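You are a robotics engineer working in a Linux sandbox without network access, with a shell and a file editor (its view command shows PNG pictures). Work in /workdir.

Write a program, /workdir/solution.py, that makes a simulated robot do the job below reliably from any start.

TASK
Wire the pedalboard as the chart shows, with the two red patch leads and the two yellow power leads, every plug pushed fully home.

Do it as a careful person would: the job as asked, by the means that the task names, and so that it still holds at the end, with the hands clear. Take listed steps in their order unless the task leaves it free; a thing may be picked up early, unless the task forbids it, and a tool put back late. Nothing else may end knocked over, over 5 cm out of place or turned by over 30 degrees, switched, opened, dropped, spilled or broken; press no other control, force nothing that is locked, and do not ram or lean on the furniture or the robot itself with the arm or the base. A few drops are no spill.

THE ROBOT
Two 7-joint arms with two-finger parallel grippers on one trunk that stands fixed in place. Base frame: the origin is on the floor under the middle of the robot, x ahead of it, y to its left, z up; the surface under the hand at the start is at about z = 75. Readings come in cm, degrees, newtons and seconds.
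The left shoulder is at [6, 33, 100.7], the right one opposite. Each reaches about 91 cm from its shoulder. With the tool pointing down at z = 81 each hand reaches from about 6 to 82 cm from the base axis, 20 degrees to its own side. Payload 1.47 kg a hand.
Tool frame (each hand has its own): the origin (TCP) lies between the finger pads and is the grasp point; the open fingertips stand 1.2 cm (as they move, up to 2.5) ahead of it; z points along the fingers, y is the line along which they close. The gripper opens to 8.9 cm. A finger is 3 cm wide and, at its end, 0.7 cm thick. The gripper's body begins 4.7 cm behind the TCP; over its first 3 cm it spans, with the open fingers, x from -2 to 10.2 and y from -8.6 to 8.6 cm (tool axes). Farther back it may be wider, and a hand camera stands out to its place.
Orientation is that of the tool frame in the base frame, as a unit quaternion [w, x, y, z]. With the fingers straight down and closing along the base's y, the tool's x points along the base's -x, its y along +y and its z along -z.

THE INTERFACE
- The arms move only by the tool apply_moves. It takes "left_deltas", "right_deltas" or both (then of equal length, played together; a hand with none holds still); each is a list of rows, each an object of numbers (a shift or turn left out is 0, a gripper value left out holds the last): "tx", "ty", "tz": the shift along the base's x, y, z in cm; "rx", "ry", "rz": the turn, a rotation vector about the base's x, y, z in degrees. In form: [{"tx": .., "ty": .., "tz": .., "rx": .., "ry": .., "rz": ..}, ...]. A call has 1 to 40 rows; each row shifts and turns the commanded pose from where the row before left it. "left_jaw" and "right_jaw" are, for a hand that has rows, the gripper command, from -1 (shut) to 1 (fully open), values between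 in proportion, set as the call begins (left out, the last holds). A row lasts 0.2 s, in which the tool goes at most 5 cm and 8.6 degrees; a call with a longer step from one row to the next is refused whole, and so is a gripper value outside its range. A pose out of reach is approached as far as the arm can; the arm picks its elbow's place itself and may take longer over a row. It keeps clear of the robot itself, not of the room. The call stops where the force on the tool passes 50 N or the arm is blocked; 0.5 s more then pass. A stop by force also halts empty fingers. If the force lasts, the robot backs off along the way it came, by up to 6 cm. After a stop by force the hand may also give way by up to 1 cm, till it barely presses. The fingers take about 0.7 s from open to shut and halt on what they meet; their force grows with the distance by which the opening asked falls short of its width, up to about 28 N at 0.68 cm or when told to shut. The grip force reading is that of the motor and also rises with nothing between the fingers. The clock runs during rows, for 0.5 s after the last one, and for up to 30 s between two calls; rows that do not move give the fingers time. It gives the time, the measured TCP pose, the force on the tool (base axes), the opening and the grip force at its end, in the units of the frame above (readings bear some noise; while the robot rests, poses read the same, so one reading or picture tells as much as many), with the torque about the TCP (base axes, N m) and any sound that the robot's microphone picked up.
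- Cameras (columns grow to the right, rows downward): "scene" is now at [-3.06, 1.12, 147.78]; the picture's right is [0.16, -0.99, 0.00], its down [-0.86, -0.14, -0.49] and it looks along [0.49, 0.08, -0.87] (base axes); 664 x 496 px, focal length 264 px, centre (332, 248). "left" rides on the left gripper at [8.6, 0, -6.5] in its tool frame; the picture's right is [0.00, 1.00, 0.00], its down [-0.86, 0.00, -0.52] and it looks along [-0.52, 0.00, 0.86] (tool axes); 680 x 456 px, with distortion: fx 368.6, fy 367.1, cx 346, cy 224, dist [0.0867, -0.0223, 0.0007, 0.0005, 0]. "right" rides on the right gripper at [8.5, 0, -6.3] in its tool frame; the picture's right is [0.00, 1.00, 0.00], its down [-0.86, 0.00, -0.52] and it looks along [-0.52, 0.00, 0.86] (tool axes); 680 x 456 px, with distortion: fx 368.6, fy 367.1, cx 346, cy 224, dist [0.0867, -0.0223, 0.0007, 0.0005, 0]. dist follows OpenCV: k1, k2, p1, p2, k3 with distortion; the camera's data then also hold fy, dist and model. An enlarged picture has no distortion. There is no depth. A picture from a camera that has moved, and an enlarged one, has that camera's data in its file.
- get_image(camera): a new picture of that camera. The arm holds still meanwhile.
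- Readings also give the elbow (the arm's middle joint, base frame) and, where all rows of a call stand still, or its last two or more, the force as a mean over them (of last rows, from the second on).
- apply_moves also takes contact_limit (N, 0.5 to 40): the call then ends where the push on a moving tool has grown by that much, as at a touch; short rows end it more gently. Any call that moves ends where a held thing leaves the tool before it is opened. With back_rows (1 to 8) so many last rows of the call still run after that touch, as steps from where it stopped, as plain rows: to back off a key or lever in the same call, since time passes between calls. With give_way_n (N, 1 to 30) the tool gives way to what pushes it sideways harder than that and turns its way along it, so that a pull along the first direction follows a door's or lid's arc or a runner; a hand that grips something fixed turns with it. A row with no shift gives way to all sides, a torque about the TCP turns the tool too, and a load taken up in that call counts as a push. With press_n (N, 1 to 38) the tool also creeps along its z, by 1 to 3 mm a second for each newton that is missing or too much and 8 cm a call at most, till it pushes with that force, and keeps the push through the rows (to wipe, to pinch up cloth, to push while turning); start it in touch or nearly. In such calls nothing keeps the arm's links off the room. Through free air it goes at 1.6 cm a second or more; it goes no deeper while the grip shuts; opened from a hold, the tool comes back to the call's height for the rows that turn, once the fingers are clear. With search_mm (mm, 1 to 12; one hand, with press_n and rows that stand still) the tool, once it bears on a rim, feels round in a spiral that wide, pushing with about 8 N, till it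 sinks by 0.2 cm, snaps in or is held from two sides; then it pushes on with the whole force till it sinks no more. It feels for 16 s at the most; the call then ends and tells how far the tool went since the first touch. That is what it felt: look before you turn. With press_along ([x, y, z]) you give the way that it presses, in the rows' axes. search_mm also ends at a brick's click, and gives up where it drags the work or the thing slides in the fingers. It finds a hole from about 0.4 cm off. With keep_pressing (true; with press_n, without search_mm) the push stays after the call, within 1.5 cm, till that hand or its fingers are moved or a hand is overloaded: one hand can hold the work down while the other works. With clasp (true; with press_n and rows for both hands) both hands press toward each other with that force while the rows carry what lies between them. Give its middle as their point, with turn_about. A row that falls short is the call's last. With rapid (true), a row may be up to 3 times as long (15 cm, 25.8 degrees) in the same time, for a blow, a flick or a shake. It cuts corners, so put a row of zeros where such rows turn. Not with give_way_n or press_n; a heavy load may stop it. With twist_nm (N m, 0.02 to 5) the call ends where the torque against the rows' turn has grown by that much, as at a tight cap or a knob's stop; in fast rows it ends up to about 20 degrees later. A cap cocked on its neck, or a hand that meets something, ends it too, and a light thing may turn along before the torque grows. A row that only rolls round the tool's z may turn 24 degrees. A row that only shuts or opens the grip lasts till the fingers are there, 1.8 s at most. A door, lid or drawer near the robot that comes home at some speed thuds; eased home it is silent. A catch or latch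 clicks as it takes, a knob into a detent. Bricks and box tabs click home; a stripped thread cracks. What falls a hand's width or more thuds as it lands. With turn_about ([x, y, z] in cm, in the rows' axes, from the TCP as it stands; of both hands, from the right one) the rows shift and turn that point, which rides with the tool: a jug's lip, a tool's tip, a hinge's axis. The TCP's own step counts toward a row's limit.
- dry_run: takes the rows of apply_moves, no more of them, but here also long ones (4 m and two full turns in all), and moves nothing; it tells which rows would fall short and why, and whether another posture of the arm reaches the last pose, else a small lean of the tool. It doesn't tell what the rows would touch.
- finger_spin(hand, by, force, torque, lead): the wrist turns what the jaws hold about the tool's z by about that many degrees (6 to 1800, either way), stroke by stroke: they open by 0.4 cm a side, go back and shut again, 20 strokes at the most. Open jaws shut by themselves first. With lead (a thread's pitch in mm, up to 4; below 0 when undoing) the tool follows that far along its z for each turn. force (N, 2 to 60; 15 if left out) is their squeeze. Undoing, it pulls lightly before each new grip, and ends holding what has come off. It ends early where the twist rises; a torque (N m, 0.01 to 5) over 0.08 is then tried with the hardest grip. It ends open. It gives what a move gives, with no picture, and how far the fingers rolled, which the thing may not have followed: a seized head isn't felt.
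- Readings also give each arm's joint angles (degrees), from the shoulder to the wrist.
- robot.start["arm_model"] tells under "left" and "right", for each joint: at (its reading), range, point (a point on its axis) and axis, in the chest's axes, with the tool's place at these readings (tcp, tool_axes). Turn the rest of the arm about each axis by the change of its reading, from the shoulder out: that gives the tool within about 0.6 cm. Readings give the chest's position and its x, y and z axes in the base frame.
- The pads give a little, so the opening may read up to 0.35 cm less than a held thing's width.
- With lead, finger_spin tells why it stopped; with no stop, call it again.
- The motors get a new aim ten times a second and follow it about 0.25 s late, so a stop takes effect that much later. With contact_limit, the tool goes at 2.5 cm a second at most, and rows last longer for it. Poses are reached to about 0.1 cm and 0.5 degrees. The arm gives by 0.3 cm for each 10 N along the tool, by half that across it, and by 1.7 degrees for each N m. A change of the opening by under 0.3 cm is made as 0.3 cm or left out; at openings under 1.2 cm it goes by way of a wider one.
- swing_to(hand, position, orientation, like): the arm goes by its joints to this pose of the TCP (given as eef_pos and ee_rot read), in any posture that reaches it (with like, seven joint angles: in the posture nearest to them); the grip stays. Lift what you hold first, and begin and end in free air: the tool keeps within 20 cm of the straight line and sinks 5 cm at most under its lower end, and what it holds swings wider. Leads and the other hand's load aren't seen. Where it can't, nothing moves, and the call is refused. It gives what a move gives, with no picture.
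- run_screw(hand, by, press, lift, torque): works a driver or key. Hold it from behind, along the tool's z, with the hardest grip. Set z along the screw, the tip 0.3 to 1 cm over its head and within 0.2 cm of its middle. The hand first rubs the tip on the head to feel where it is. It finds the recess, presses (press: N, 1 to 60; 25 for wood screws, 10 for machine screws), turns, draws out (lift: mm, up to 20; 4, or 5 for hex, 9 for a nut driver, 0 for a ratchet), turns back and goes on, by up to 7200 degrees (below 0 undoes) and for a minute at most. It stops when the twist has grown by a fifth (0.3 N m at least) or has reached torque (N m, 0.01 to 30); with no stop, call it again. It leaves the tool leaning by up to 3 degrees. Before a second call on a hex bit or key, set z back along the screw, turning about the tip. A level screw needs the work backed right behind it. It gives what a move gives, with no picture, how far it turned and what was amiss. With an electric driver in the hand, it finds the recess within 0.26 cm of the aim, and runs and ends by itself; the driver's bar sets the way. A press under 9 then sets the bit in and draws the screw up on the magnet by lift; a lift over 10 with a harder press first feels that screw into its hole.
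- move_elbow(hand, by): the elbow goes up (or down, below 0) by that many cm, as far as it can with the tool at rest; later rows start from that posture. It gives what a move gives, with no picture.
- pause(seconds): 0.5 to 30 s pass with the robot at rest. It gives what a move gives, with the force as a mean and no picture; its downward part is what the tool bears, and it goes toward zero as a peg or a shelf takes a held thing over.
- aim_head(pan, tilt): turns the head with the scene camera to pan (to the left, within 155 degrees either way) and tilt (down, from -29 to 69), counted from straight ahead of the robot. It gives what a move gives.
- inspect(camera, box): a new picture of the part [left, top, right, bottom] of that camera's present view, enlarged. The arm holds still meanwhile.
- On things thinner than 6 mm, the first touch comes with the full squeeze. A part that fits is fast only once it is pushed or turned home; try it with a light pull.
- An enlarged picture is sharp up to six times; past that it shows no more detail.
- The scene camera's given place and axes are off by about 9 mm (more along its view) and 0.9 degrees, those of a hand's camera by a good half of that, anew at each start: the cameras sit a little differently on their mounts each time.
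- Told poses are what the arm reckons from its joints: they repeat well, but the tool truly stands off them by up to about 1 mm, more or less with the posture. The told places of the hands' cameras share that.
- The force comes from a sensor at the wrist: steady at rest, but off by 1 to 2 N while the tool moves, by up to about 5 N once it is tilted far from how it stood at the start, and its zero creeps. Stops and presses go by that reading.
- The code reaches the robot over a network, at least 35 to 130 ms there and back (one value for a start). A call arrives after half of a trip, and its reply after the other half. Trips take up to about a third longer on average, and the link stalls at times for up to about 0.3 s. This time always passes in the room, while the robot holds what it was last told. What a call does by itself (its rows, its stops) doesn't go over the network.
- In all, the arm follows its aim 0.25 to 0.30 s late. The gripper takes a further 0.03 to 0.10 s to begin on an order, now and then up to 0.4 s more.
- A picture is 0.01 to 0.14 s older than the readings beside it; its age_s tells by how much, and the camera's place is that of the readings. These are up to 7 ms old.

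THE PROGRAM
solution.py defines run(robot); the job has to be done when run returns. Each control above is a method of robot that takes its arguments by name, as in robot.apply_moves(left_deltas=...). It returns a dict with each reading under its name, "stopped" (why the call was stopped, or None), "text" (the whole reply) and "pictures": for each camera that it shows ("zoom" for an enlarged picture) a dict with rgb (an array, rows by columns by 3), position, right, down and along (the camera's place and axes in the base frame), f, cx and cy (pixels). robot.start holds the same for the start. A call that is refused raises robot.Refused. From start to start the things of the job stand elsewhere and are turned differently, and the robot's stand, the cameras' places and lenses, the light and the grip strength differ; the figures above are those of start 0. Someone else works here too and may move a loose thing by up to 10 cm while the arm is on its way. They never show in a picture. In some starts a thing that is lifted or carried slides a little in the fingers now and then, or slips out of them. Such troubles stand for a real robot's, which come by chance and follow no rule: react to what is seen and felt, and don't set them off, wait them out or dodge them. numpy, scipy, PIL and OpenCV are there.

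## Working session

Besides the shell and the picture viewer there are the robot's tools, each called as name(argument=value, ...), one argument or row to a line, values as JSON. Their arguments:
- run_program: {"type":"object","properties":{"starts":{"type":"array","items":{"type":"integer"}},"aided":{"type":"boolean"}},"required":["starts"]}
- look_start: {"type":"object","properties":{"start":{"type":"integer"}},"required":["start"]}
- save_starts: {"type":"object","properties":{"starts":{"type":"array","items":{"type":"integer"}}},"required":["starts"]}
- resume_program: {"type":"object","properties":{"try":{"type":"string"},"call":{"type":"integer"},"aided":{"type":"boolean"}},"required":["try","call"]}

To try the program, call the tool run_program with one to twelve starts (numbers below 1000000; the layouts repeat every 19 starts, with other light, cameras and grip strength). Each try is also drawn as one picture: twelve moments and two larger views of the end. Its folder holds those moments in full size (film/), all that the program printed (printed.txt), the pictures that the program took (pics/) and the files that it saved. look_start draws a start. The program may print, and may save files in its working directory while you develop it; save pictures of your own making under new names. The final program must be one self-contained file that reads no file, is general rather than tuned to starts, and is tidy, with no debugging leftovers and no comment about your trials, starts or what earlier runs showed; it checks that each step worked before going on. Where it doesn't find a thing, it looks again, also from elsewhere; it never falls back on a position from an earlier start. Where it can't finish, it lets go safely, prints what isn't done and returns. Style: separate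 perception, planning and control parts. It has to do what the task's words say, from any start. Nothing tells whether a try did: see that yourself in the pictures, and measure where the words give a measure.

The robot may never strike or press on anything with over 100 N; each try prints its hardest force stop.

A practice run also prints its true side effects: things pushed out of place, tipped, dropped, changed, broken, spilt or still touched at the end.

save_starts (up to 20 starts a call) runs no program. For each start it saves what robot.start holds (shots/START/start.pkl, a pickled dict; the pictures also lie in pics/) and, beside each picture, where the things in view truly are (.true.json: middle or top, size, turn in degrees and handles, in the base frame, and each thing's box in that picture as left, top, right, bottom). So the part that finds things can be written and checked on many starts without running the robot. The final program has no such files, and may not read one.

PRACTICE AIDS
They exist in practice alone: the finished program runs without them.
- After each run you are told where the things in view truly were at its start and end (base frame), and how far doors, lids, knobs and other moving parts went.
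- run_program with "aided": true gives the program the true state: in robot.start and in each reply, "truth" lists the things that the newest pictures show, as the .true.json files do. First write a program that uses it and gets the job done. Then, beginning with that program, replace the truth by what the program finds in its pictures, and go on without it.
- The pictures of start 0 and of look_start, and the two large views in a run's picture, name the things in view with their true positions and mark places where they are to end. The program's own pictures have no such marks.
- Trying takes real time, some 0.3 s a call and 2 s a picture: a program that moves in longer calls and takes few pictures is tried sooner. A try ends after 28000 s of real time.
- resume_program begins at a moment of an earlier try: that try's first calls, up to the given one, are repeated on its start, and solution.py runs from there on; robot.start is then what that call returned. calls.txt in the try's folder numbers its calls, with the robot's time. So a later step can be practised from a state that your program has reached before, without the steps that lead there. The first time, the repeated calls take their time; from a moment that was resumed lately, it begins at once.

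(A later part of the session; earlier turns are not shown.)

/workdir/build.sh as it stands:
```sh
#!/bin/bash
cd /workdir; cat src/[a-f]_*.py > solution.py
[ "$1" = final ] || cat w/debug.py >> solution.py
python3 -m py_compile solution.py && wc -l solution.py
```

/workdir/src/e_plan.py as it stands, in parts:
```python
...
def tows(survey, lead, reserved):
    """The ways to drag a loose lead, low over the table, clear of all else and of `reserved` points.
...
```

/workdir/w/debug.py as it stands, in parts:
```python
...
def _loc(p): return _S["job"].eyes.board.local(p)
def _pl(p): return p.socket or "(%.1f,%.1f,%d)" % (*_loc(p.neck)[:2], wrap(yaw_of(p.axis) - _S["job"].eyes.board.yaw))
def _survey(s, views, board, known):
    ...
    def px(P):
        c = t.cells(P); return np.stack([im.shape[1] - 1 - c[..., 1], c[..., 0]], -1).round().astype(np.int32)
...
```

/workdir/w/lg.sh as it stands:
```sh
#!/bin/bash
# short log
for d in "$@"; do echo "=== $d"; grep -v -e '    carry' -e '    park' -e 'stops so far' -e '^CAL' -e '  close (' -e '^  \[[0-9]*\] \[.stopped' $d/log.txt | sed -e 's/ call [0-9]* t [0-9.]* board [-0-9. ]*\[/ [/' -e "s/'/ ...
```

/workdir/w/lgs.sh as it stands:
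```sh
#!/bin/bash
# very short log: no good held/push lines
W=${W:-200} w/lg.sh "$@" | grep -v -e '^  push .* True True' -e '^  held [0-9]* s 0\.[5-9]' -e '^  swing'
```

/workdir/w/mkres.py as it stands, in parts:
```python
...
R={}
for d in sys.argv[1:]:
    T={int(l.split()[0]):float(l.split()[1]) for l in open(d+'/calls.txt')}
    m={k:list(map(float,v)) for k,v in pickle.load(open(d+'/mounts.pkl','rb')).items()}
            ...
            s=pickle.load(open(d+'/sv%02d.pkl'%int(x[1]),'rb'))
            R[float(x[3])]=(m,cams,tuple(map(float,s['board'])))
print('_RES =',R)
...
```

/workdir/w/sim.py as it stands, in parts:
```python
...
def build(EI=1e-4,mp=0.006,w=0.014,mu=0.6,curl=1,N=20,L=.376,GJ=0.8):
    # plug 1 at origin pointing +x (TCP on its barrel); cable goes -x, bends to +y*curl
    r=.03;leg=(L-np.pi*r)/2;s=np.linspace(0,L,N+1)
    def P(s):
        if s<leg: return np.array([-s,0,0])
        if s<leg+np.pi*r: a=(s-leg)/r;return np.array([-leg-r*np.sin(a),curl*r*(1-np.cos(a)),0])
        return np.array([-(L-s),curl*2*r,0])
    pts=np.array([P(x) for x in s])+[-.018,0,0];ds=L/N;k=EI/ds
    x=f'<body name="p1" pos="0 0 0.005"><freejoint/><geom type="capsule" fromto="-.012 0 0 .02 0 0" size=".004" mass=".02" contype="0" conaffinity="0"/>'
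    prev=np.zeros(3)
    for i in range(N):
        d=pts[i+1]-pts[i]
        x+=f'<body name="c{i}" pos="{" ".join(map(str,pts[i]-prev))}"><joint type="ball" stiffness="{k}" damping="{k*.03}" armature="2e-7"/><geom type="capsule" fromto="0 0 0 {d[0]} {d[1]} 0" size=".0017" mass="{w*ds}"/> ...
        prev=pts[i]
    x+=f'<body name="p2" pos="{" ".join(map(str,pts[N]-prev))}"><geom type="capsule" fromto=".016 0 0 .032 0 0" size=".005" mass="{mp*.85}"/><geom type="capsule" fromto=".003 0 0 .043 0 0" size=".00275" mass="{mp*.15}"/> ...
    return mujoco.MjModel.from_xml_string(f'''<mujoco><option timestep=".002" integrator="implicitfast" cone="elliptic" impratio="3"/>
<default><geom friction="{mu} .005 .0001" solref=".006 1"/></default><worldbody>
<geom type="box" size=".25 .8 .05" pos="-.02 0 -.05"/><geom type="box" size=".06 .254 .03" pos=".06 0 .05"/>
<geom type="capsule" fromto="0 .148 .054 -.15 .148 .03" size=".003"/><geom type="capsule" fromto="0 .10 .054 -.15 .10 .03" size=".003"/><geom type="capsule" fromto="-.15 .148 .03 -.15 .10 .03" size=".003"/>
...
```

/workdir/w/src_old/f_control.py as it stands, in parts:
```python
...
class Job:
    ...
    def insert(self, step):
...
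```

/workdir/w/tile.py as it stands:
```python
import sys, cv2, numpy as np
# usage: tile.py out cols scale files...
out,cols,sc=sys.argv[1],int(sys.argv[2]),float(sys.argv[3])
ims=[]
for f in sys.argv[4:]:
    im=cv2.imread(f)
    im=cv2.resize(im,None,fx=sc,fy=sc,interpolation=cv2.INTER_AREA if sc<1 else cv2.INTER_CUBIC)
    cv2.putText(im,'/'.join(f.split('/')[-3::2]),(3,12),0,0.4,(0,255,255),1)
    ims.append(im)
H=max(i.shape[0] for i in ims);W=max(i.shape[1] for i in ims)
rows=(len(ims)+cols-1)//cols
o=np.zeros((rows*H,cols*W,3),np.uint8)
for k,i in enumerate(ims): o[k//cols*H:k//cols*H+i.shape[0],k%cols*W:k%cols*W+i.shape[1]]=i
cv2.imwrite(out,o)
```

```bash
cd /workdir && for d in runs/023_start164 runs/024_start162; do head -30 $d/log.txt | cut -c1-220; done
```

```text
SURVEY 1 call 8 t 470.1 board 61.64 9.92 -0.70 ['r:fuzz OUT-chorus IN', 'r:chorus OUT-delay IN', 'y:(14.5,3.5,89)-(8.4,3.2,89)', 'y:(17.4,17.9,-61)-(12.1,21.3,-64)'] {'fuzz OUT': 0.1, 'chorus IN': 0.1, 'chorus OUT': 0.02
STEP r delay IN left 0/2.4 -> delay IN   RESEAT c-20.0
  [14] ["stopped in row 12 (left hand): the force on the tool changed by as much as was asked; the commanded pose now lies on the row's line, as far along as the tool got"]
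  TROUBLE 14 stopped in row 12 (left hand): the force on the tool changed by as much as was asked; the commanded pose now lies on the row's line, as far along as the tool got
    park left [-10.7, 38.11, 124.82] [9.4, -44.8, -26.6, 130.9, -18.2, 90.7, -80.5]
    park right [-8.09, -29.69, 126.7] [-16.8, -39.1, -10.2, 131.6, -6.4, 86.9, -94.6]
    park left [-10.7, 38.11, 124.82] [9.4, -44.8, -26.6, 130.9, -18.2, 90.7, -80.5]
SURVEY 2 call 22 t 500.4 board 61.64 9.92 -0.70 ['r:fuzz OUT-chorus IN', 'r:chorus OUT-delay IN', 'y:(14.5,3.5,89)-(8.4,3.2,89)', 'y:(17.4,17.9,-61)-(12.1,21.3,-63)'] {'fuzz OUT': 0.1, 'chorus IN': 0.1, 'chorus OUT': 0.0
STEP r delay IN left -180/2.4 -> delay IN   RESEAT c-16.1
  [28] ["stopped in row 11 (left hand): the force on the tool changed by as much as was asked; the commanded pose now lies on the row's line, as far along as the tool got"]
  TROUBLE 28 stopped in row 11 (left hand): the force on the tool changed by as much as was asked; the commanded pose now lies on the row's line, as far along as the tool got
    park left [-10.73, 38.12, 124.8] [9.3, -44.7, -26.4, 130.7, -18.2, 90.8, -80.2]
    park left [-10.73, 38.12, 124.8] [9.3, -44.7, -26.4, 130.7, -18.2, 90.8, -80.2]
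    park right [-8.09, -29.69, 126.7] [-16.8, -39.1, -10.2, 131.6, -6.4, 86.9, -94.6]
SURVEY 3 call 36 t 529.7 board 61.62 9.91 -0.58 ['r:fuzz OUT-chorus IN', 'r:chorus OUT-delay IN', 'y:(17.3,17.9,-61)-(12.1,21.3,-63)', 'y:(14.5,3.5,88)-(8.4,3.2,88)'] {'fuzz OUT': 0.1, 'chorus IN': 0.02, 'chorus OUT': 0.
STEP r delay IN right 0/2.4 -> delay IN   RESEAT c-12.9
  [42] ["stopped in row 10 (right hand): the force on the tool changed by as much as was asked; the commanded pose now lies on the row's line, as far along as the tool got"]
  TROUBLE 42 stopped in row 10 (right hand): the force on the tool changed by as much as was asked; the commanded pose now lies on the row's line, as far along as the tool got
    park right [-8.52, -30.5, 126.61] [-14.2, -39.5, -11.9, 131.5, -7.6, 87.2, -93.1]
    park right [-8.52, -30.5, 126.61] [-14.2, -39.5, -11.9, 131.5, -7.6, 87.2, -93.1]
    park left [-10.61, 38.12, 124.79] [9.3, -44.7, -26.4, 130.7, -18.2, 90.8, -80.3]
SURVEY 4 call 50 t 559.2 board 61.62 9.91 -0.58 ['r:fuzz OUT-chorus IN', 'r:chorus OUT-delay IN', 'y:(14.5,3.5,88)-(8.4,3.2,89)', 'y:(17.3,17.9,-61)-(12.1,21.3,-63)'] {'fuzz OUT': 0.1, 'chorus IN': 0.02, 'chorus OUT': 0.
STEP r delay IN right 179/2.4 -> delay IN   RESEAT c-9.9
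  [57] ["stopped in row 11 (right hand): the force on the tool changed by as much as was asked; the commanded pose now lies on the row's line, as far along as the tool got"]
  TROUBLE 57 stopped in row 11 (right hand): the force on the tool changed by as much as was asked; the commanded pose now lies on the row's line, as far along as the tool got
    park right [-8.49, -30.3, 126.6] [-14.7, -39.6, -11.5, 131.8, -7.3, 86.8, -93.4]
    park left [-10.61, 38.12, 124.79] [9.3, -44.7, -26.4, 130.7, -18.2, 90.8, -80.3]
    park right [-8.49, -30.3, 126.6] [-14.7, -39.6, -11.5, 131.8, -7.3, 86.8, -93.4]
SURVEY 5 call 65 t 590.4 board 61.62 9.91 -0.58 ['r:fuzz OUT-chorus IN', 'r:chorus OUT-delay IN', 'y:(14.5,3.5,88)-(8.4,3.2,89)', 'y:(17.3,17.9,-61)-(12.1,21.3,-63)'] {'fuzz OUT': 0.1, 'chorus IN': 0.1, 'chorus OUT': 0.0
STEP r delay IN left 0/2.4 -> delay IN   RESEAT c-5.0
SURVEY 1 call 8 t 268.2 board 59.97 12.92 3.87 ['r:(6.9,-11.7,91)-(13.3,-11.8,92)', 'r:chorus IN', 'y:(14.9,4.6,-118)-(9.3,1.9,-119)', 'y:(22.9,-6.3,91)-(16.6,-6.5,91)'] {'chorus IN': 0.42}
HANDVIEW 2 call 12 t 276.3 board 59.97 12.92 3.87 ['r:(15.9,-10.7,91)-(10.0,-10.6,92)', 'r:(2.9,15.8,-10)', 'y:(24.8,-5.4,88)-(18.9,-5.6,88)', 'y:(17.3,5.0,-117)-(12.0,2.4,-117)'] {}
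    park left [-10.91, 38.9, 124.5] [11.5, -45.7, -27.6, 130.8, -19.5, 91.1, -78.8]
    park right [-10.3, -36.3, 125.39] [4.1, -43.1, -23.6, 131.0, -15.7, 89.7, -83.3]
HANDVIEW 3 call 17 t 286.3 board 59.97 12.92 3.87 ['r:fuzz OUT-chorus IN', 'r:(9.8,-11.1,91)-(15.8,-11.2,93)', 'y:(17.2,4.7,-116)-(11.7,2.0,-117)', 'y:(24.9,-5.8,87)-(18.9,-6.1,88)'] {'fuzz OUT': 3.06, 'chorus IN': 3.06}
    park right [-10.49, -36.2, 125.32] [4.0, -43.5, -23.4, 131.2, -15.9, 89.6, -83.4]
    park left [-10.81, 38.91, 124.5] [11.6, -45.6, -27.6, 130.8, -19.5, 91.0, -78.8]
STEP r fuzz OUT left 3/2.4 -> fuzz OUT   RESEAT c-20.0
  [29] ['the left tool went since the first touch: [0.39, 0.13, 0.06]', 'stopped in row 2 (left hand): it sank and bears again, or is held from two sides; the commanded pose is now the measured one']
  push fuzz OUT True False n 28 peak 16.0 end(u,v,h) [-3.34  0.84 -0.15] | -0.06:7/3 -0.05:10/3 0.32:1/4 0.32:8/3 0.32:11/2 0.32:13/1 0.44:16/3 0.57:12/2 0.91:13/1 1.02:14/1 1.16:13/1 1.26:15/2 1.40:14/1 1.58:13/2 1.82:1
  [55] ["stopped in row 1 (left hand): the force on the tool changed by as much as was asked; the commanded pose now lies on the row's line, as far along as the tool got"]
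  TROUBLE 55 stopped in row 1 (left hand): the force on the tool changed by as much as was asked; the commanded pose now lies on the row's line, as far along as the tool got
    park left [-10.49, 37.6, 124.99] [8.0, -44.1, -25.7, 130.6, -17.6, 90.6, -81.5]
    park left [-10.49, 37.6, 124.99] [8.0, -44.1, -25.7, 130.6, -17.6, 90.6, -81.5]
    park right [-10.49, -36.2, 125.32] [4.0, -43.5, -23.3, 131.3, -16.0, 89.5, -83.5]
SURVEY 4 call 65 t 357.1 board 62.32 13.63 -1.51 ['r:fuzz OUT-chorus IN', 'r:(8.0,-13.0,96)-(14.4,-13.7,97)', 'y:(24.5,-9.2,95)-(18.2,-8.8,96)', 'y:(17.6,2.4,-113)-(11.7,0.3,-113)'] {'fuzz OUT': None, 'chorus IN': 0.58}
STEP r chorus IN left -1/2.4 -> chorus IN   RESEAT c-20.0
  [70] ["stopped in row 3 (left hand): the force on the tool changed by as much as was asked; the commanded pose now lies on the row's line, as far along as the tool got"]
  TROUBLE 70 stopped in row 3 (left hand): the force on the tool changed by as much as was asked; the commanded pose now lies on the row's line, as far along as the tool got
    park left [-10.51, 37.11, 125.21] [6.5, -43.7, -24.8, 130.8, -16.8, 90.4, -82.1]
    park left [-10.51, 37.11, 125.21] [6.5, -43.7, -24.8, 130.8, -16.8, 90.4, -82.1]
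    park right [-10.49, -36.2, 125.32] [4.0, -43.5, -23.3, 131.3, -16.0, 89.5, -83.5]
SURVEY 5 call 78 t 383.9 board 62.32 13.63 -1.51 ['r:fuzz OUT-chorus IN', 'r:(8.1,-13.0,96)-(14.4,-13.7,97)', 'y:(24.5,-9.2,95)-(18.2,-8.8,96)', 'y:(17.6,2.4,-112)-(11.7,0.2,-113)'] {'fuzz OUT': None, 'chorus IN': 0.58}
STEP r chorus IN left -181/2.4 -> chorus IN   RESEAT c-16.0
  [83] ["stopped in row 3 (left hand): the force on the tool changed by as much as was asked; the commanded pose now lies on the row's line, as far along as the tool got"]
  TROUBLE 83 stopped in row 3 (left hand): the force on the tool changed by as much as was asked; the commanded pose now lies on the row's line, as far along as the tool got
    park left [-9.39, 32.79, 126.2] [-6.4, -40.8, -17.2, 131.4, -11.0, 88.0, -89.1]
    park left [-9.39, 32.79, 126.2] [-6.4, -40.8, -17.2, 131.4, -11.0, 88.0, -89.1]
    park right [-10.49, -36.2, 125.32] [4.0, -43.5, -23.3, 131.3, -16.0, 89.5, -83.5]
SURVEY 6 call 91 t 410.4 board 62.32 13.63 -1.51 ['r:fuzz OUT-chorus IN', 'r:(8.0,-13.0,96)-(14.4,-13.7,97)', 'y:(24.5,-9.2,95)-(18.2,-8.8,96)', 'y:(17.6,2.4,-113)-(11.8,0.2,-113)'] {'fuzz OUT': None, 'chorus IN': 0.58}
```

```bash
cd /workdir && python3 - <<'EOF'
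p='w/mkres.py'; s=open(p).read()
s=s.replace("for d in sys.argv[1:]:\n","for arg in sys.argv[1:]:\n    d,n=arg.split(':'); d='runs/'+d\n")
s=s.replace("        if x:\n","        if x and x[1]==n:\n            print('#',d,'call',x[2],T[int(x[2])],file=sys.stderr); assert all(abs(t-T[int(x[2])])>.15 for t in R)\n")
s=s.replace("R[float(x[3])]","R[T[int(x[2])]]")
open(p,'w').write(s)
EOF
./build.sh; python3 w/mkres.py 022_start164:7 022_start162:4 022_start155:6 022_start156:6 022_start165:6 022_start168:6 022_start154:6 022_start160:8 >> solution.py
```

```text
2098 solution.py# runs/022_start164 call 223 470.1
# runs/022_start162 call 132 268.2
# runs/022_start155 call 211 428.5
# runs/022_start156 call 208 413.3
# runs/022_start165 call 213 436.1
# runs/022_start168 call 211 433.1
# runs/022_start154 call 214 420.7
# runs/022_start160 call 229 448.7
```

resume_program(
  try="022_start164",
  call=223,
  aided=true,
)

```text
start 164: the program ran to its end; ended at 929 s after 212 calls; force stops 0; side effects: none; picture: runs/025_start164/film.png
truly, at the start (base frame, cm): red patch lead middle [52.0, 30.3, 75.4]; jack plug middle [55.5, 21.3, 75.7], turned -177.0 degrees; jack plug middle [49.5, 20.9, 75.7], turned -177.0 degrees; red patch lead middle [51.7, -5.9, 75.5]; jack plug middle [49.8, 3.6, 75.7], turned -6.0 degrees; jack plug middle [56.0, 2.8, 75.7], turned -7.0 degrees; yellow power lead middle [38.8, 37.0, 75.2]; power plug middle [47.5, 29.0, 75.5], turned -147.0 degrees; power plug middle [42.5, 25.7, 75.5], turned -147.0 degrees; yellow power lead middle [47.4, 1.8, 75.2]; power plug middle [45.0, 13.4, 75.5], turned -3.0 degrees; power plug middle [51.0, 13.1, 75.5], turned -3.0 degrees; pedalboard middle [65.3, 9.2, 79.7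], turned -89.0 degrees; purple key switch middle [55.7, -32.8, 76.5], turned -180.0 degrees; orange key switch middle [64.1, -32.8, 76.5], turned -90.0 degrees; switch rack middle [59.9, -35.0, 75.5], turned -90.0 degrees
truly, at the end (base frame, cm): red patch lead middle [50.2, 20.3, 79.1]; jack plug middle [58.6, 19.1, 80.4], turned -89.0 degrees; jack plug middle [58.4, 23.8, 80.4], turned -88.0 degrees; red patch lead middle [49.8, 9.0, 79.1]; jack plug middle [58.7, 11.4, 80.4], turned -89.0 degrees; jack plug middle [58.9, 6.6, 80.4], turned -88.0 degrees; yellow power lead middle [50.0, 0.8, 78.9]; power plug middle [57.9, 15.2, 80.4], turned -88.0 degrees; power plug middle [58.6, -13.4, 80.4], turned -89.0 degrees; yellow power lead middle [47.7, -4.2, 77.4]; power plug middle [58.2, 2.8, 80.4], turned -88.0 degrees; power plug middle [58.5, -9.6, 80.4], turned -88.0 degrees; purple key switch middle [55.7, -32.8, 76.5], turned -180.0 degrees; keypad case middle [60.9, -51.0, 76.7], turned -90.0 degrees; blue key switch middle [59.9, -37.2, 76.5], turned 0.0 degrees
[]
```

resume_program(
  try="022_start162",
  call=132,
  aided=true,
)

```text
start 162: the program ran to its end; ended at 813 s after 247 calls; force stops 0; side effects: none; picture: runs/026_start162/film.png
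truly, at the start (base frame, cm): red patch lead middle [46.5, 34.8, 75.4]; jack plug middle [50.0, 25.8, 75.7], turned -177.0 degrees; jack plug middle [44.1, 25.4, 75.7], turned -177.0 degrees; red patch lead middle [48.3, -5.8, 75.4]; jack plug middle [44.5, 3.1, 75.7], turned 5.0 degrees; jack plug middle [50.5, 3.6, 75.7], turned 5.0 degrees; yellow power lead middle [49.0, 24.8, 75.2]; power plug middle [47.4, 13.1, 75.5], turned 157.0 degrees; power plug middle [41.9, 15.4, 75.5], turned 157.0 degrees; yellow power lead middle [38.6, -4.8, 75.2]; power plug middle [35.3, 6.5, 75.5], turned 1.0 degrees; power plug middle [41.3, 6.7, 75.5], turned 1.0 degrees; pedalboard middle [62.7, 13.4, 79.7], turned -86.0 degrees; purple key switch middle [50.7, -32.8, 76.5], turned -180.0 degrees
truly, at the end (base frame, cm): red patch lead middle [46.1, 24.7, 79.5]; jack plug middle [55.1, 27.8, 80.4], turned -87.0 degrees; jack plug middle [55.4, 23.0, 80.4], turned -86.0 degrees; red patch lead middle [46.9, 12.6, 79.6]; jack plug middle [55.9, 15.4, 80.4], turned -86.0 degrees; jack plug middle [56.2, 10.6, 80.4], turned -86.0 degrees; yellow power lead middle [47.4, 4.6, 78.8]; power plug middle [54.9, 19.1, 80.4], turned -83.0 degrees; power plug middle [56.7, -9.4, 80.4], turned 96.0 degrees; yellow power lead middle [45.4, -0.3, 77.8]; power plug middle [55.7, 6.8, 80.4], turned -89.0 degrees; power plug middle [56.5, -5.6, 80.4], turned -86.0 degrees; purple key switch middle [50.7, -32.8, 76.5], turned -180.0 degrees; keypad case middle [55.9, -51.0, 76.7], turned -90.0 degrees; switch rack middle [54.9, -35.0, 75.5], turned -90.0 degrees
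[]
```

```bash
cd /workdir; W=210 w/lgs.sh runs/025* runs/026* | head -70
```

```text
=== runs/025_start164
SURVEY 1 [R1 R2 y:(17.0,18.0,-63)-(11.8,21.2,-64), y:(14.2,3.7,89)-(8.3,3.2,88)]
STEP r delay IN left 1/2.4 -> delay IN   RESEAT c-20.0
SURVEY 2 [R1 R2 y:(14.3,3.7,88)-(8.3,3.1,89), y:(17.0,18.0,-63)-(11.8,21.2,-64)]
STEP y cable(9.0,-7.0) right 88/1.9 ->  (13.7,-21.0)  via (13.3,-16.0) TOW 0 c9.2
  TROUBLE 44 stopped in row 14 (right hand): TOUCH
  pinch w 0.2 tips 0.06
  unpinch w 0.2
SURVEY 3 [R1 R2 y:(17.0,18.0,-63)-(11.8,21.2,-64), y:(7.5,-13.0,37)-(7.0,-8.2,20)]
STEP y (7.5,-13.0,37) left -141/2.4 ->  (12.7,-15.9)  via (10.5,-11.5) TOW 40 c9.4
SURVEY 4 [R1 R2 y:(17.0,18.0,-62)-(11.8,21.2,-64), y:(8.3,-8.0,14)-(11.3,-10.4,58)]
STEP y (11.3,-10.4,58)^ right 60/2.4 -> delay DC+supply 12V (24.0,-40.0) @(11.4,-15.0) via (11.0,-9.9) c6.5
SURVEY 5 [R1 R2 y:(17.0,18.0,-62)-(11.8,21.2,-64), y:(19.5,-12.1,61)]
  far (19.5,-12.1,61) spot (11.4,-15.0) hand (23.9,-40.1) trail 28.9 [left 63/2.4 c0.0, left -116/2.4 c4.0]
  close None
  TROUBLE 91 the plug isnt where it was seen
SURVEY 6 [R1 R2 y:(17.0,18.0,-63)-(11.8,21.2,-64), y:(20.8,-13.5,60)]
  far (20.8,-13.5,60) spot (11.4,-15.0) hand (23.9,-40.0) trail 27.3 [left 62/2.4 c0.0, left -117/2.4 c4.0]
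  held 1 s 0.47 dtip [0.16 0.11] pitch -1.1 off [-1.  5.] w 1.0 truth-prior [-0.02 -0.01  0.03] tilt 89 yaw -1
  held 2 s 0.40 dtip [0.22 0.93] pitch 9.1 off [-1.  2.] w 0.95 truth-prior [ 0.06 -0.1  -0.06] tilt 100 yaw 3
SURVEY 7 [R1 R2 Y1, y:(17.0,18.0,-63)-(11.8,21.2,-64)]
STEP y (11.8,21.2,-64) left -63/2.4 -> chorus DC+supply 9V (26.0,44.0) @(16.7,17.6) via (11.5,20.7) c2.9
SURVEY 8 [R1 R2 Y1, y:(17.8,17.4,-56)]
  far (17.8,17.4,-56) spot (16.7,17.6) hand (26.1,44.1) trail 28.5 [right -55/2.4 c2.0, right 124/2.4 c6.0]
SURVEY 9 [R1 R2 Y2, Y1]
END real 631 s
=== runs/026_start162
SURVEY 1 [R1 r:(6.6,-11.4,92)-(12.6,-11.6,94), y:(14.1,4.3,-118)-(8.7,1.7,-118), y:(21.7,-6.3,90)-(15.7,-6.5,90)]
STEP y (8.7,1.7,-118) left -114/2.4 ->  (16.1,6.7)  via (14.8,1.9) TOW 40 c10.3
SURVEY 2 [R1 r:(6.6,-11.4,92)-(12.6,-11.6,93), y:(21.7,-6.3,90)-(15.7,-6.5,90), y:(15.6,7.0,-103)-(18.2,6.5,-96)]
STEP r (12.6,-11.6,93) right 96/2.5 -> chorus OUT  @(12.0,-16.6)  c5.3
SURVEY 3 [R1 r:chorus OUT-(11.9,-9.9,-71), y:(21.7,-6.3,90)-(15.7,-6.5,91), y:(18.2,6.5,-96)-(15.6,7.1,-103)]
STEP r (11.9,-9.9,-71) left -67/2.8 -> delay IN    c3.6
  close None
  TROUBLE 65 the plug isnt where it was seen
SURVEY 4 [R1 r:chorus OUT-(11.9,-9.9,-71), y:(15.6,7.1,-103)-(18.2,6.5,-96), y:(21.7,-6.3,90)-(15.7,-6.5,91)]
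STEP r (11.9,-9.9,-71) right -67/2.8 -> delay IN    c7.7
SURVEY 5 [R1 R2 y:(15.6,7.1,-103)-(18.2,6.5,-96), y:(21.7,-6.3,90)-(15.7,-6.5,91)]
STEP y (15.7,-6.5,91) right 95/2.4 -> delay DC+supply 12V (18.0,-34.0) @(21.7,-6.2) via (15.8,-5.9) c0.0
SURVEY 6 [R1 R2 y:(18.2,6.5,-96)-(15.6,7.1,-103), y:(22.6,-6.1,92)]
  far (22.6,-6.1,92) spot (21.7,-6.2) hand (17.9,-33.9) trail 28.8 [left 95/2.4 c0.7, left -84/2.4 c4.0]
  [149] [the left tool went since the first touch: [0.73, 0.23, 0.01], heard: snap, stopped in row 2 (left hand): it sank and bears again, or is held from two sides
SURVEY 7 [R1 R2 Y1, y:(15.6,7.0,-103)-(18.2,6.5,-96)]
STEP y (15.6,7.0,-103) left -99/2.1 -> chorus DC+supply 9V (16.0,34.0) @(18.3,6.1) via (15.6,6.4) c3.2
SURVEY 8 [R1 R2 Y1, y:(19.4,6.3,-89)]
  far (19.4,6.3,-89) spot (18.3,6.1) hand (16.0,34.0) trail 28.5 [right -86/2.4 c0.3, right 93/2.4 c4.1]
SURVEY 9 [R1 R2 Y2, Y1]
END real 773 s
```

```bash
cd /workdir && python3 w/tile.py w/t.png 3 0.55 runs/025_start164/sv0{2,3,4,5,6}.jpg runs/026_start162/sv0{1,2,3,4}.jpg
```

```text
(no output)
```

View /workdir/w/t.png

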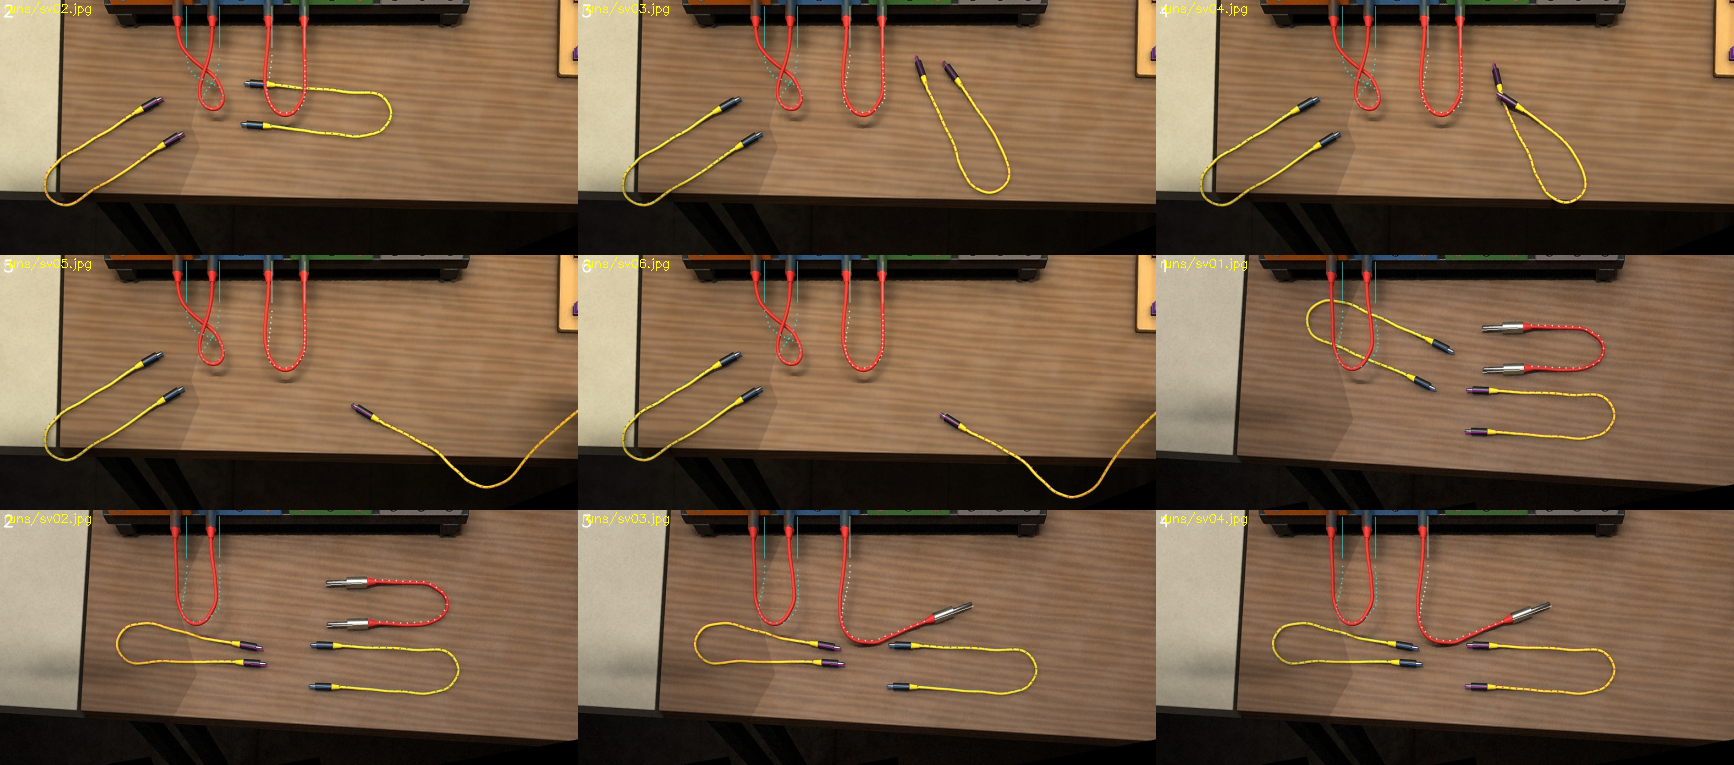

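```bash
cd /workdir && cat > w/sim2.py <<'EOF'
"""My own rough model of a free U-shaped lead on a table (board frame: x=-u, y=v), for trying out tows."""
import numpy as np, mujoco, cv2
N=24;L=.376
def rest(s,r=.03):
    leg=(L-np.pi*r)/2
    if s<leg: return np.array([-s,-r,0])
    if s<leg+np.pi*r: a=(s-leg)/r;return np.array([-leg-r*np.sin(a),-r*np.cos(a),0])
    return np.array([-(L-s),r,0])
PTS=np.array([rest(x) for x in np.linspace(0,L,N+1)])
def build(EI=1e-4,mp=.006,w=.014,mu=.6):
    ds=L/N;k=EI/ds
    plug=lambda o:f'<geom type="capsule" fromto="{o+.017} 0 0 {o+.031} 0 0" size=".005" mass="{mp*.85}"/><geom type="capsule" fromto="{o+.003} 0 0 {o+.043} 0 0" size=".00275" mass="{mp*.15}"/>'
    x=f'<body name="p0" pos="{PTS[0,0]} {PTS[0,1]} 0.005"><freejoint/>'+plug(0);prev=PTS[0]
    for i in range(N):
        d=PTS[i+1]-PTS[i]
        x+=f'<body name="c{i}" pos="{" ".join(map(str,PTS[i]-prev))}"><joint type="ball" stiffness="{k}" damping="{k*.03}" armature="2e-7"/><geom type="capsule" fromto="0 0 0 {d[0]} {d[1]} 0" size=".0017" mass="{w*ds}"/>'
        prev=PTS[i]
    x+=f'<body name="p1" pos="{" ".join(map(str,PTS[N]-prev))}">'+plug(0)+'</body>'*(N+2)
    welds=''.join(f'<weld body1="hand" body2="{b}" active="false" solref=".005 1"/>' for b in['p0']+[f'c{i}' for i in range(N)]+['p1'])
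    return mujoco.MjModel.from_xml_string(f'''<mujoco><option timestep=".002" integrator="implicitfast" cone="elliptic" impratio="3"/>
<default><geom friction="{mu} .0005 .00001" solref=".006 1"/></default><worldbody><geom type="plane" size="1 1 1"/>
<body name="hand" mocap="true" pos="0 0 .5"><geom name="f0" type="box" size=".015 .0035 .03" pos="0 .0035 .0305"/><geom name="f1" type="box" size=".015 .0035 .03" pos="0 -.0035 .0305"/></body>{x}</worldbody><equality>{welds}</equality></mujoco>''')
def Q(y): a=np.radians(y)/2;return np.array([np.cos(a),0,0,np.sin(a)])
class Lead:
    def __init__(s,u,v,yaw,**k):
        """(u,v): between the plugs' necks; yaw: the way the tips point. p0 is on the right, seen along the tips."""
        s.m=build(**k);s.d=mujoco.MjData(s.m);c,n=np.cos(np.radians(yaw)),np.sin(np.radians(yaw))
        s.d.qpos[:2]=np.array([-u,v])/100+np.array([[c,-n],[n,c]])@[-.012,-.03];s.d.qpos[3:7]=Q(yaw)
        mujoco.mj_step(s.m,s.d,300);s.log=[s.shape()]
    def set(s,p): s.d.mocap_pos[0]=[-p[0]/100,p[1]/100,p[2]/100];s.d.mocap_quat[0]=Q(p[3]);s.p=np.array(p,float)
    def fingers(s,opening):
        for g,sg in(('f0',1),('f1',-1)):
            i=s.m.geom(g).id;s.m.geom_contype[i]=s.m.geom_conaffinity[i]=opening is not None
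            s.m.geom_pos[i,1]=sg*((opening or 0)/200+.0035)
        s.m.body_bvhadr[s.m.body('hand').id]=-1
    def hook(s,u,v,yaw,opening): s.fingers(opening);s.set([u,v,3,yaw]);s.go([u,v,0,yaw])
    def hold(s,u,v,yaw):
        s.fingers(None);s.set([u,v,0,yaw]);mujoco.mj_forward(s.m,s.d)
        ids=[s.m.eq_obj2id[e] for e in range(s.m.neq)];e=int(np.argmin([np.linalg.norm(s.d.xipos[i,:2]-s.d.mocap_pos[0,:2]) for i in ids]));i=ids[e]
        q=np.zeros(4);inv=s.d.mocap_quat[0]*[1,-1,-1,-1];mujoco.mju_mulQuat(q,inv,s.d.xquat[i]);p=np.zeros(3);mujoco.mju_rotVecQuat(p,s.d.xpos[i]-s.d.mocap_pos[0],inv)
        s.m.eq_data[e,:3]=0;s.m.eq_data[e,3:6]=p;s.m.eq_data[e,6:10]=q;s.d.eq_active[e]=1
    def go(s,*way,speed=3):
        for q in way:
            q=np.array(q,float);p=s.p;T=max(np.linalg.norm((q-p)[:3])/speed,abs(q[3]-p[3])/40,.1);n=int(T/.004)
            for i in range(n): s.set(p+(q-p)*(i+1)/n);mujoco.mj_step(s.m,s.d,2)
        mujoco.mj_step(s.m,s.d,200);s.log.append(s.shape())
    def drop(s,t=6):
        s.d.eq_active[:]=0;s.fingers(None);mujoco.mj_step(s.m,s.d,int(t/.002));s.log.append(s.shape());return s.plugs()
    def ax(s,b): b=s.d.body(b);return b.xpos,b.xmat.reshape(3,3)[:,0]
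    def shape(s):
        (a,da),(b,db)=s.ax('p0'),s.ax('p1');return np.r_[[a+.046*da],s.d.xpos[3:],[b+.046*db]]*[-100,100,100]
    def plugs(s):
        return ' '.join('(%.1f,%.1f,%d)'%(-100*(p+.012*a)[0],100*(p+.012*a)[1],np.degrees(np.arctan2(a[1],a[0]))) for p,a in(s.ax('p0'),s.ax('p1')))
def draw(shapes,text='',k=4):
    im=np.full((36*k,84*k,3),40,np.uint8);px=lambda P:np.c_[(42-P[:,1])*k,(P[:,0]+3)*k].astype(np.int32)
    cv2.rectangle(im,(int(16.6*k),0),(int(67.4*k),3*k),(90,90,90),-1);cv2.line(im,(0,30*k),(84*k,30*k),(90,90,90));cv2.rectangle(im,(0,0),(84*k-1,36*k-1),(0,0,0))
    for v in (12.4,0): cv2.rectangle(im,(int((39.6-v)*k),3*k),(int((44.4-v)*k),17*k),(40,40,150))
    for n,P in enumerate(shapes):
        c=(60,220,230) if n==len(shapes)-1 else (110,110,110) if n==0 else (160,120,60)
        cv2.polylines(im,[px(P)],False,c,1,cv2.LINE_AA);cv2.polylines(im,[px(P[-2:]),px(P[:2])],False,c,2)
    cv2.putText(im,text,(3,36*k-5),0,.4,(255,255,255));return im
def sheet(ims,cols,out='/workdir/w/t.png'):
    ims=ims+[ims[0]*0]*(-len(ims)%cols);cv2.imwrite(out,np.vstack([np.hstack(ims[i:i+cols]) for i in range(0,len(ims),cols)]))
EOF
cat > w/s4.py <<'EOF'
import sys,time; sys.path.insert(0,'/workdir/w')
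from sim2 import *
import itertools
ims=[]
print('real  A (7.5,-13,37) (7,-8.2,20) | B (15.6,7,-103) (18.2,6.5,-96) | C (22.6,-6.1,92)')
for EI,mp,mu in itertools.product((.3e-4,.6e-4,1.2e-4),(.003,.008),(.8,)):
    k=dict(EI=EI,mp=mp,mu=mu);t=time.time()
    a=Lead(11.3,3.4,88,**k);a.hold(9,-7,88);a.go([13.3,-16,0,88],[13.7,-21,0,88]);A=a.drop()
    b=Lead(11.4,3,-118,**k);b.hold(9,1.2,-114);b.go([9,1.2,.3,-114],[14.8,1.9,.3,-74],[16.1,6.7,.3,-74]);B=b.drop()
    c=Lead(18.7,-6.4,90,**k);c.hold(15.8,-5.9,95);c.go([15.8,-5.9,15.4,95],[18,-34,15.4,-60]);C=c.plugs()
    print(k,A,'|',B,'|',C,'%.0fs'%(time.time()-t));ims+=[draw(x.log,str(k)) for x in(a,b,c)]
sheet(ims,3)
EOF
python3 w/s4.py
```

```text
real  A (7.5,-13,37) (7,-8.2,20) | B (15.6,7,-103) (18.2,6.5,-96) | C (22.6,-6.1,92)
{'EI': 3e-05, 'mp': 0.003, 'mu': 0.8} (11.4,-10.7,112) (14.3,3.2,88) | (16.4,6.2,-118) (15.3,6.6,-91) | (18.3,-33.6,-65) (22.9,-6.0,99) 10s
{'EI': 3e-05, 'mp': 0.008, 'mu': 0.8} (11.2,-10.8,105) (14.3,3.4,87) | (16.1,5.7,-97) (15.3,6.9,-87) | (18.3,-33.6,-65) (22.9,-6.2,95) 10s
{'EI': 6e-05, 'mp': 0.003, 'mu': 0.8} (11.5,-10.6,103) (14.7,-0.5,80) | (16.6,5.6,-120) (15.5,6.8,-84) | (18.3,-33.6,-65) (22.7,-6.4,114) 10s
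{'EI': 6e-05, 'mp': 0.008, 'mu': 0.8} (11.2,-10.7,108) (14.4,3.1,81) | (16.2,5.8,-100) (15.3,7.0,-86) | (18.3,-33.6,-65) (22.6,-6.4,116) 9s
{'EI': 0.00012, 'mp': 0.003, 'mu': 0.8} (11.8,-10.5,92) (14.7,-5.3,75) | (17.4,6.1,-117) (16.2,6.7,-88) | (18.3,-33.6,-64) (22.6,-6.4,101) 8s
{'EI': 0.00012, 'mp': 0.008, 'mu': 0.8} (11.2,-10.7,97) (15.0,-0.9,75) | (16.9,5.7,-102) (16.0,7.1,-86) | (18.3,-33.6,-64) (22.5,-6.4,92) 7s
```

View /workdir/w/t.png

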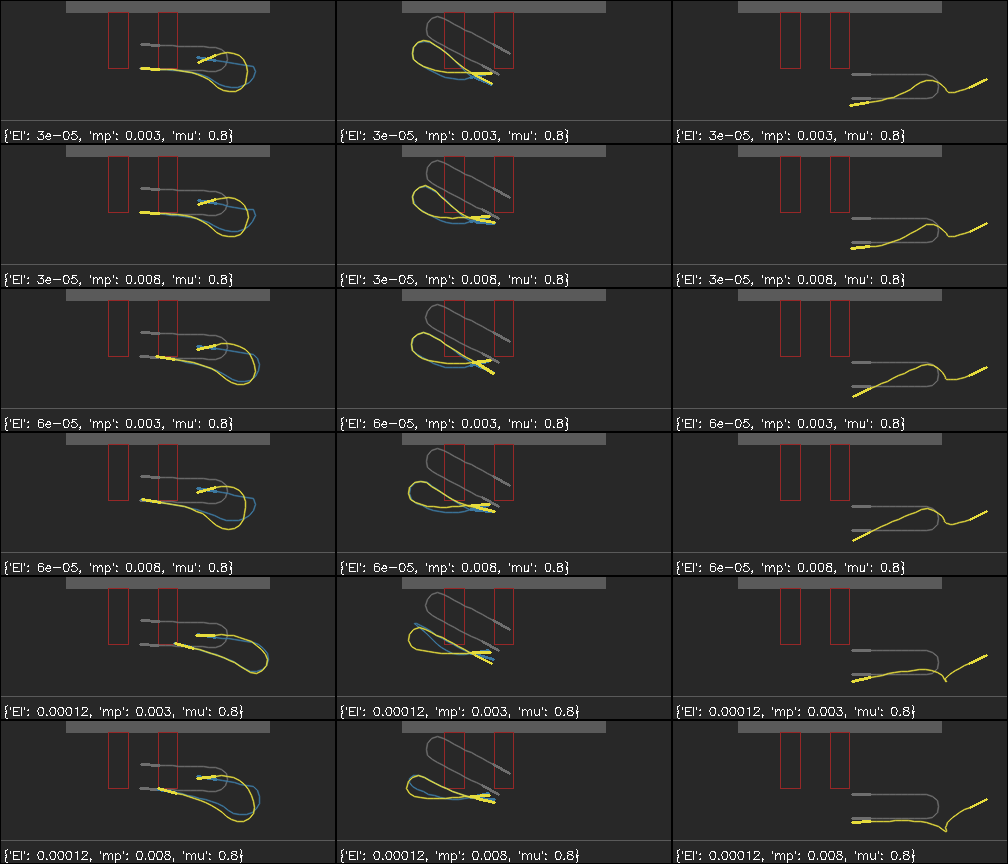

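```bash
cd /workdir && sed -i 's/itertools.product((.3e-4,.6e-4,1.2e-4),(.003,.008),(.8,))/itertools.product((2.5e-4,5e-4,1e-3),(.006,),(.4,.9))/' w/s4.py && python3 w/s4.py; ls runs/025_start164/film; sed -n '40,56p' runs/025_start164/calls.txt | tr '\n' ';'
```

```text
real  A (7.5,-13,37) (7,-8.2,20) | B (15.6,7,-103) (18.2,6.5,-96) | C (22.6,-6.1,92)
{'EI': 0.00025, 'mp': 0.006, 'mu': 0.4} (12.3,-10.6,86) (15.3,-8.6,73) | (17.2,5.3,-60) (16.0,7.0,-79) | (18.3,-33.6,-63) (22.9,-6.5,87) 6s
{'EI': 0.00025, 'mp': 0.006, 'mu': 0.9} (11.6,-10.5,86) (15.0,-6.1,72) | (17.0,5.8,-84) (15.4,6.9,-101) | (18.3,-33.6,-63) (22.8,-6.4,87) 7s
{'EI': 0.0005, 'mp': 0.006, 'mu': 0.4} (12.4,-10.6,84) (15.6,-9.5,73) | (17.8,5.4,-56) (16.0,6.9,-72) | (18.2,-33.5,-61) (22.3,-8.1,73) 6s
{'EI': 0.0005, 'mp': 0.006, 'mu': 0.9} (11.8,-10.5,81) (14.6,-8.5,68) | (17.2,5.6,-63) (15.8,6.9,-82) | (18.3,-33.5,-62) (23.1,-6.4,79) 6s
{'EI': 0.001, 'mp': 0.006, 'mu': 0.4} (12.4,-10.6,84) (16.2,-9.8,75) | (18.6,5.7,-58) (16.0,7.0,-72) | (18.3,-33.5,-62) (12.1,-22.4,-18) 5s
{'EI': 0.001, 'mp': 0.006, 'mu': 0.9} (11.8,-10.6,80) (14.9,-9.3,68) | (17.7,5.6,-55) (15.9,6.8,-72) | (18.2,-33.5,-57) (22.6,-9.1,63) 5s
00_470s.png
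01_470s.png
02_522s.png
03_551s.png
04_581s.png
05_612s.png
06_680s.png
07_718s.png
08_757s.png
09_807s.png
10_900s.png
11_929s.png
40 73.8 s apply_moves;41 76.7 s apply_moves;42 77.8 s apply_moves;43 80.4 s apply_moves;44 81.5 s apply_moves;45 83.0 s apply_moves;46 85.3 s apply_moves;47 86.7 s apply_moves;48 90.0 s apply_moves;49 93.3 s apply_moves;50 100.7 s inspect;51 100.9 s inspect;52 101.0 s inspect;53 105.2 s dry_run;54 107.1 s apply_moves;55 110.0 s apply_moves;56 110.1 s get_image;
```

View /workdir/w/t.png

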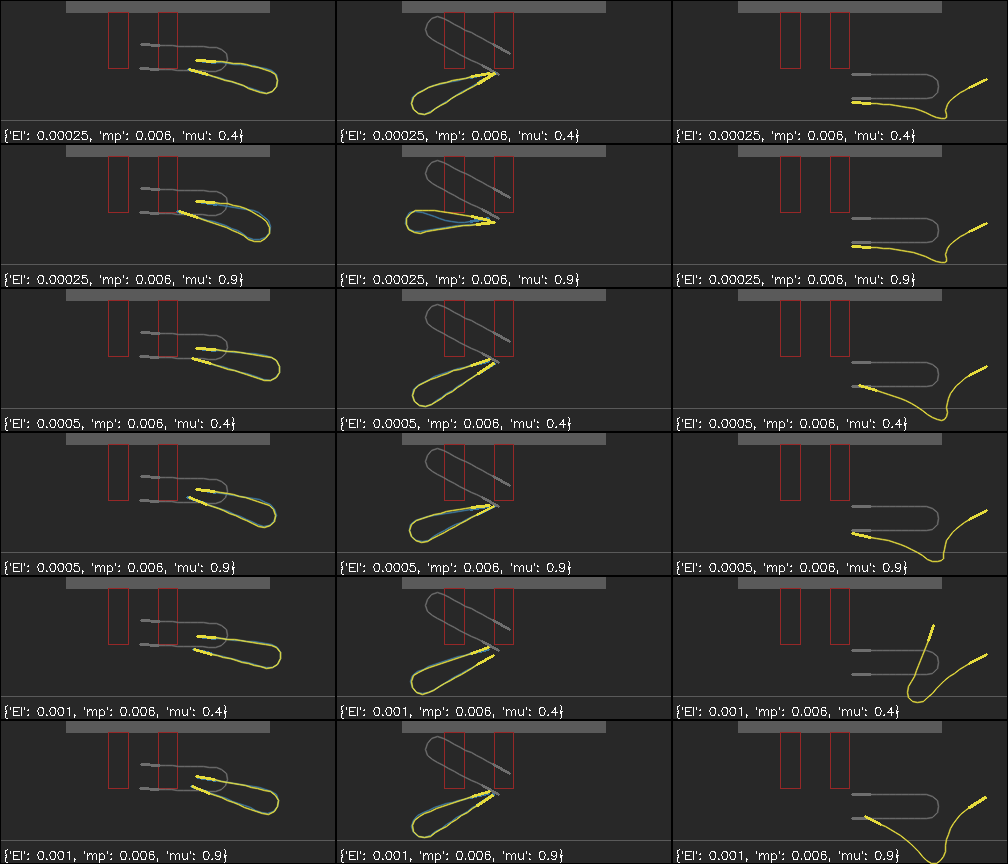

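```bash
cd /workdir && cat > w/s5.py <<'EOF'
import sys,time; sys.path.insert(0,'/workdir/w')
from sim2 import *
ims=[]
for k in (dict(EI=2e-4,mp=.006,mu=.9),dict(EI=4e-4,mp=.006,mu=.9)):
  for o in (0,3):
    for phi,D in((0,14),(35,16),(60,16)):
        a=Lead(8,3,90,**k);a.hook(8,-12,90,o);e=[8+D*np.sin(np.radians(phi)),-12-D*np.cos(np.radians(phi)),0,90-phi*.7];a.go(e);A=a.drop(3)
        th=np.degrees(2*np.arctan(np.tan(np.radians(phi/2))*np.exp(-D/13)));print(k,o,phi,A,'pred yaw %.0f'%(90-phi+th));ims.append(draw(a.log,'hook %s %s'%(o,phi)))
  for way in ([[24,3,.3,-118]],[[24,3,.3,-90]],[[26,3,.3,-90],[23,3,.3,-90]],[[24,8,.3,-90]],[[24,8,.3,-90],[24,3,.3,-90]],[[24,3,2,-90],[24,3,.3,-90]]):
        b=Lead(11.4,3,-118,**k);b.hold(14.4,3.8,-118);b.go([14.4,3.8,.3,-118],*way);B=b.drop(3);print(k,way,B);ims.append(draw(b.log,str(way)))
sheet(ims,6)
EOF
python3 w/s5.py
```

```text
{'EI': 0.0002, 'mp': 0.006, 'mu': 0.9} 0 0 (5.5,-9.4,90) (10.5,-9.5,89) pred yaw 90
{'EI': 0.0002, 'mp': 0.006, 'mu': 0.9} 0 35 (9.3,-9.8,70) (14.1,-9.0,67) pred yaw 66
{'EI': 0.0002, 'mp': 0.006, 'mu': 0.9} 0 60 (10.5,-6.5,57) (15.8,-5.9,50) pred yaw 49
{'EI': 0.0002, 'mp': 0.006, 'mu': 0.9} 3 0 (3.4,-11.1,86) (11.2,-9.8,91) pred yaw 90
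{'EI': 0.0002, 'mp': 0.006, 'mu': 0.9} 3 35 (8.5,-11.3,67) (15.8,-9.5,72) pred yaw 66
{'EI': 0.0002, 'mp': 0.006, 'mu': 0.9} 3 60 (10.3,-8.6,55) (16.2,-5.4,55) pred yaw 49
{'EI': 0.0002, 'mp': 0.006, 'mu': 0.9} [[24, 3, 0.3, -118]] (23.5,3.6,-122) (9.0,1.5,-85)
{'EI': 0.0002, 'mp': 0.006, 'mu': 0.9} [[24, 3, 0.3, -90]] (23.8,3.6,-113) (9.1,1.6,-76)
{'EI': 0.0002, 'mp': 0.006, 'mu': 0.9} [[26, 3, 0.3, -90], [23, 3, 0.3, -90]] (22.9,3.5,-101) (9.2,1.7,-69)
{'EI': 0.0002, 'mp': 0.006, 'mu': 0.9} [[24, 8, 0.3, -90]] (23.8,8.4,-129) (9.1,1.7,-84)
{'EI': 0.0002, 'mp': 0.006, 'mu': 0.9} [[24, 8, 0.3, -90], [24, 3, 0.3, -90]] (23.8,3.6,-112) (9.1,1.6,-76)
{'EI': 0.0002, 'mp': 0.006, 'mu': 0.9} [[24, 3, 2, -90], [24, 3, 0.3, -90]] (23.8,3.6,-111) (9.2,1.6,-74)
{'EI': 0.0004, 'mp': 0.006, 'mu': 0.9} 0 0 (5.5,-9.5,91) (10.6,-9.5,88) pred yaw 90
{'EI': 0.0004, 'mp': 0.006, 'mu': 0.9} 0 35 (9.6,-9.8,73) (14.5,-8.9,68) pred yaw 66
{'EI': 0.0004, 'mp': 0.006, 'mu': 0.9} 0 60 (11.0,-6.9,61) (16.2,-5.5,57) pred yaw 49
{'EI': 0.0004, 'mp': 0.006, 'mu': 0.9} 3 0 (5.0,-9.9,88) (13.7,-11.3,100) pred yaw 90
{'EI': 0.0004, 'mp': 0.006, 'mu': 0.9} 3 35 (8.9,-11.1,68) (17.0,-9.3,78) pred yaw 66
{'EI': 0.0004, 'mp': 0.006, 'mu': 0.9} 3 60 (10.8,-8.3,56) (17.2,-4.9,61) pred yaw 49
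{'EI': 0.0004, 'mp': 0.006, 'mu': 0.9} [[24, 3, 0.3, -118]] (23.5,3.6,-119) (9.1,1.5,-81)
{'EI': 0.0004, 'mp': 0.006, 'mu': 0.9} [[24, 3, 0.3, -90]] (23.9,3.5,-113) (9.2,1.6,-74)
{'EI': 0.0004, 'mp': 0.006, 'mu': 0.9} [[26, 3, 0.3, -90], [23, 3, 0.3, -90]] (22.9,3.5,-110) (9.2,1.7,-76)
{'EI': 0.0004, 'mp': 0.006, 'mu': 0.9} [[24, 8, 0.3, -90]] (23.8,8.3,-134) (9.1,1.7,-89)
{'EI': 0.0004, 'mp': 0.006, 'mu': 0.9} [[24, 8, 0.3, -90], [24, 3, 0.3, -90]] (23.9,3.5,-112) (9.3,1.7,-73)
{'EI': 0.0004, 'mp': 0.006, 'mu': 0.9} [[24, 3, 2, -90], [24, 3, 0.3, -90]] (23.9,3.5,-112) (9.2,1.6,-73)
```

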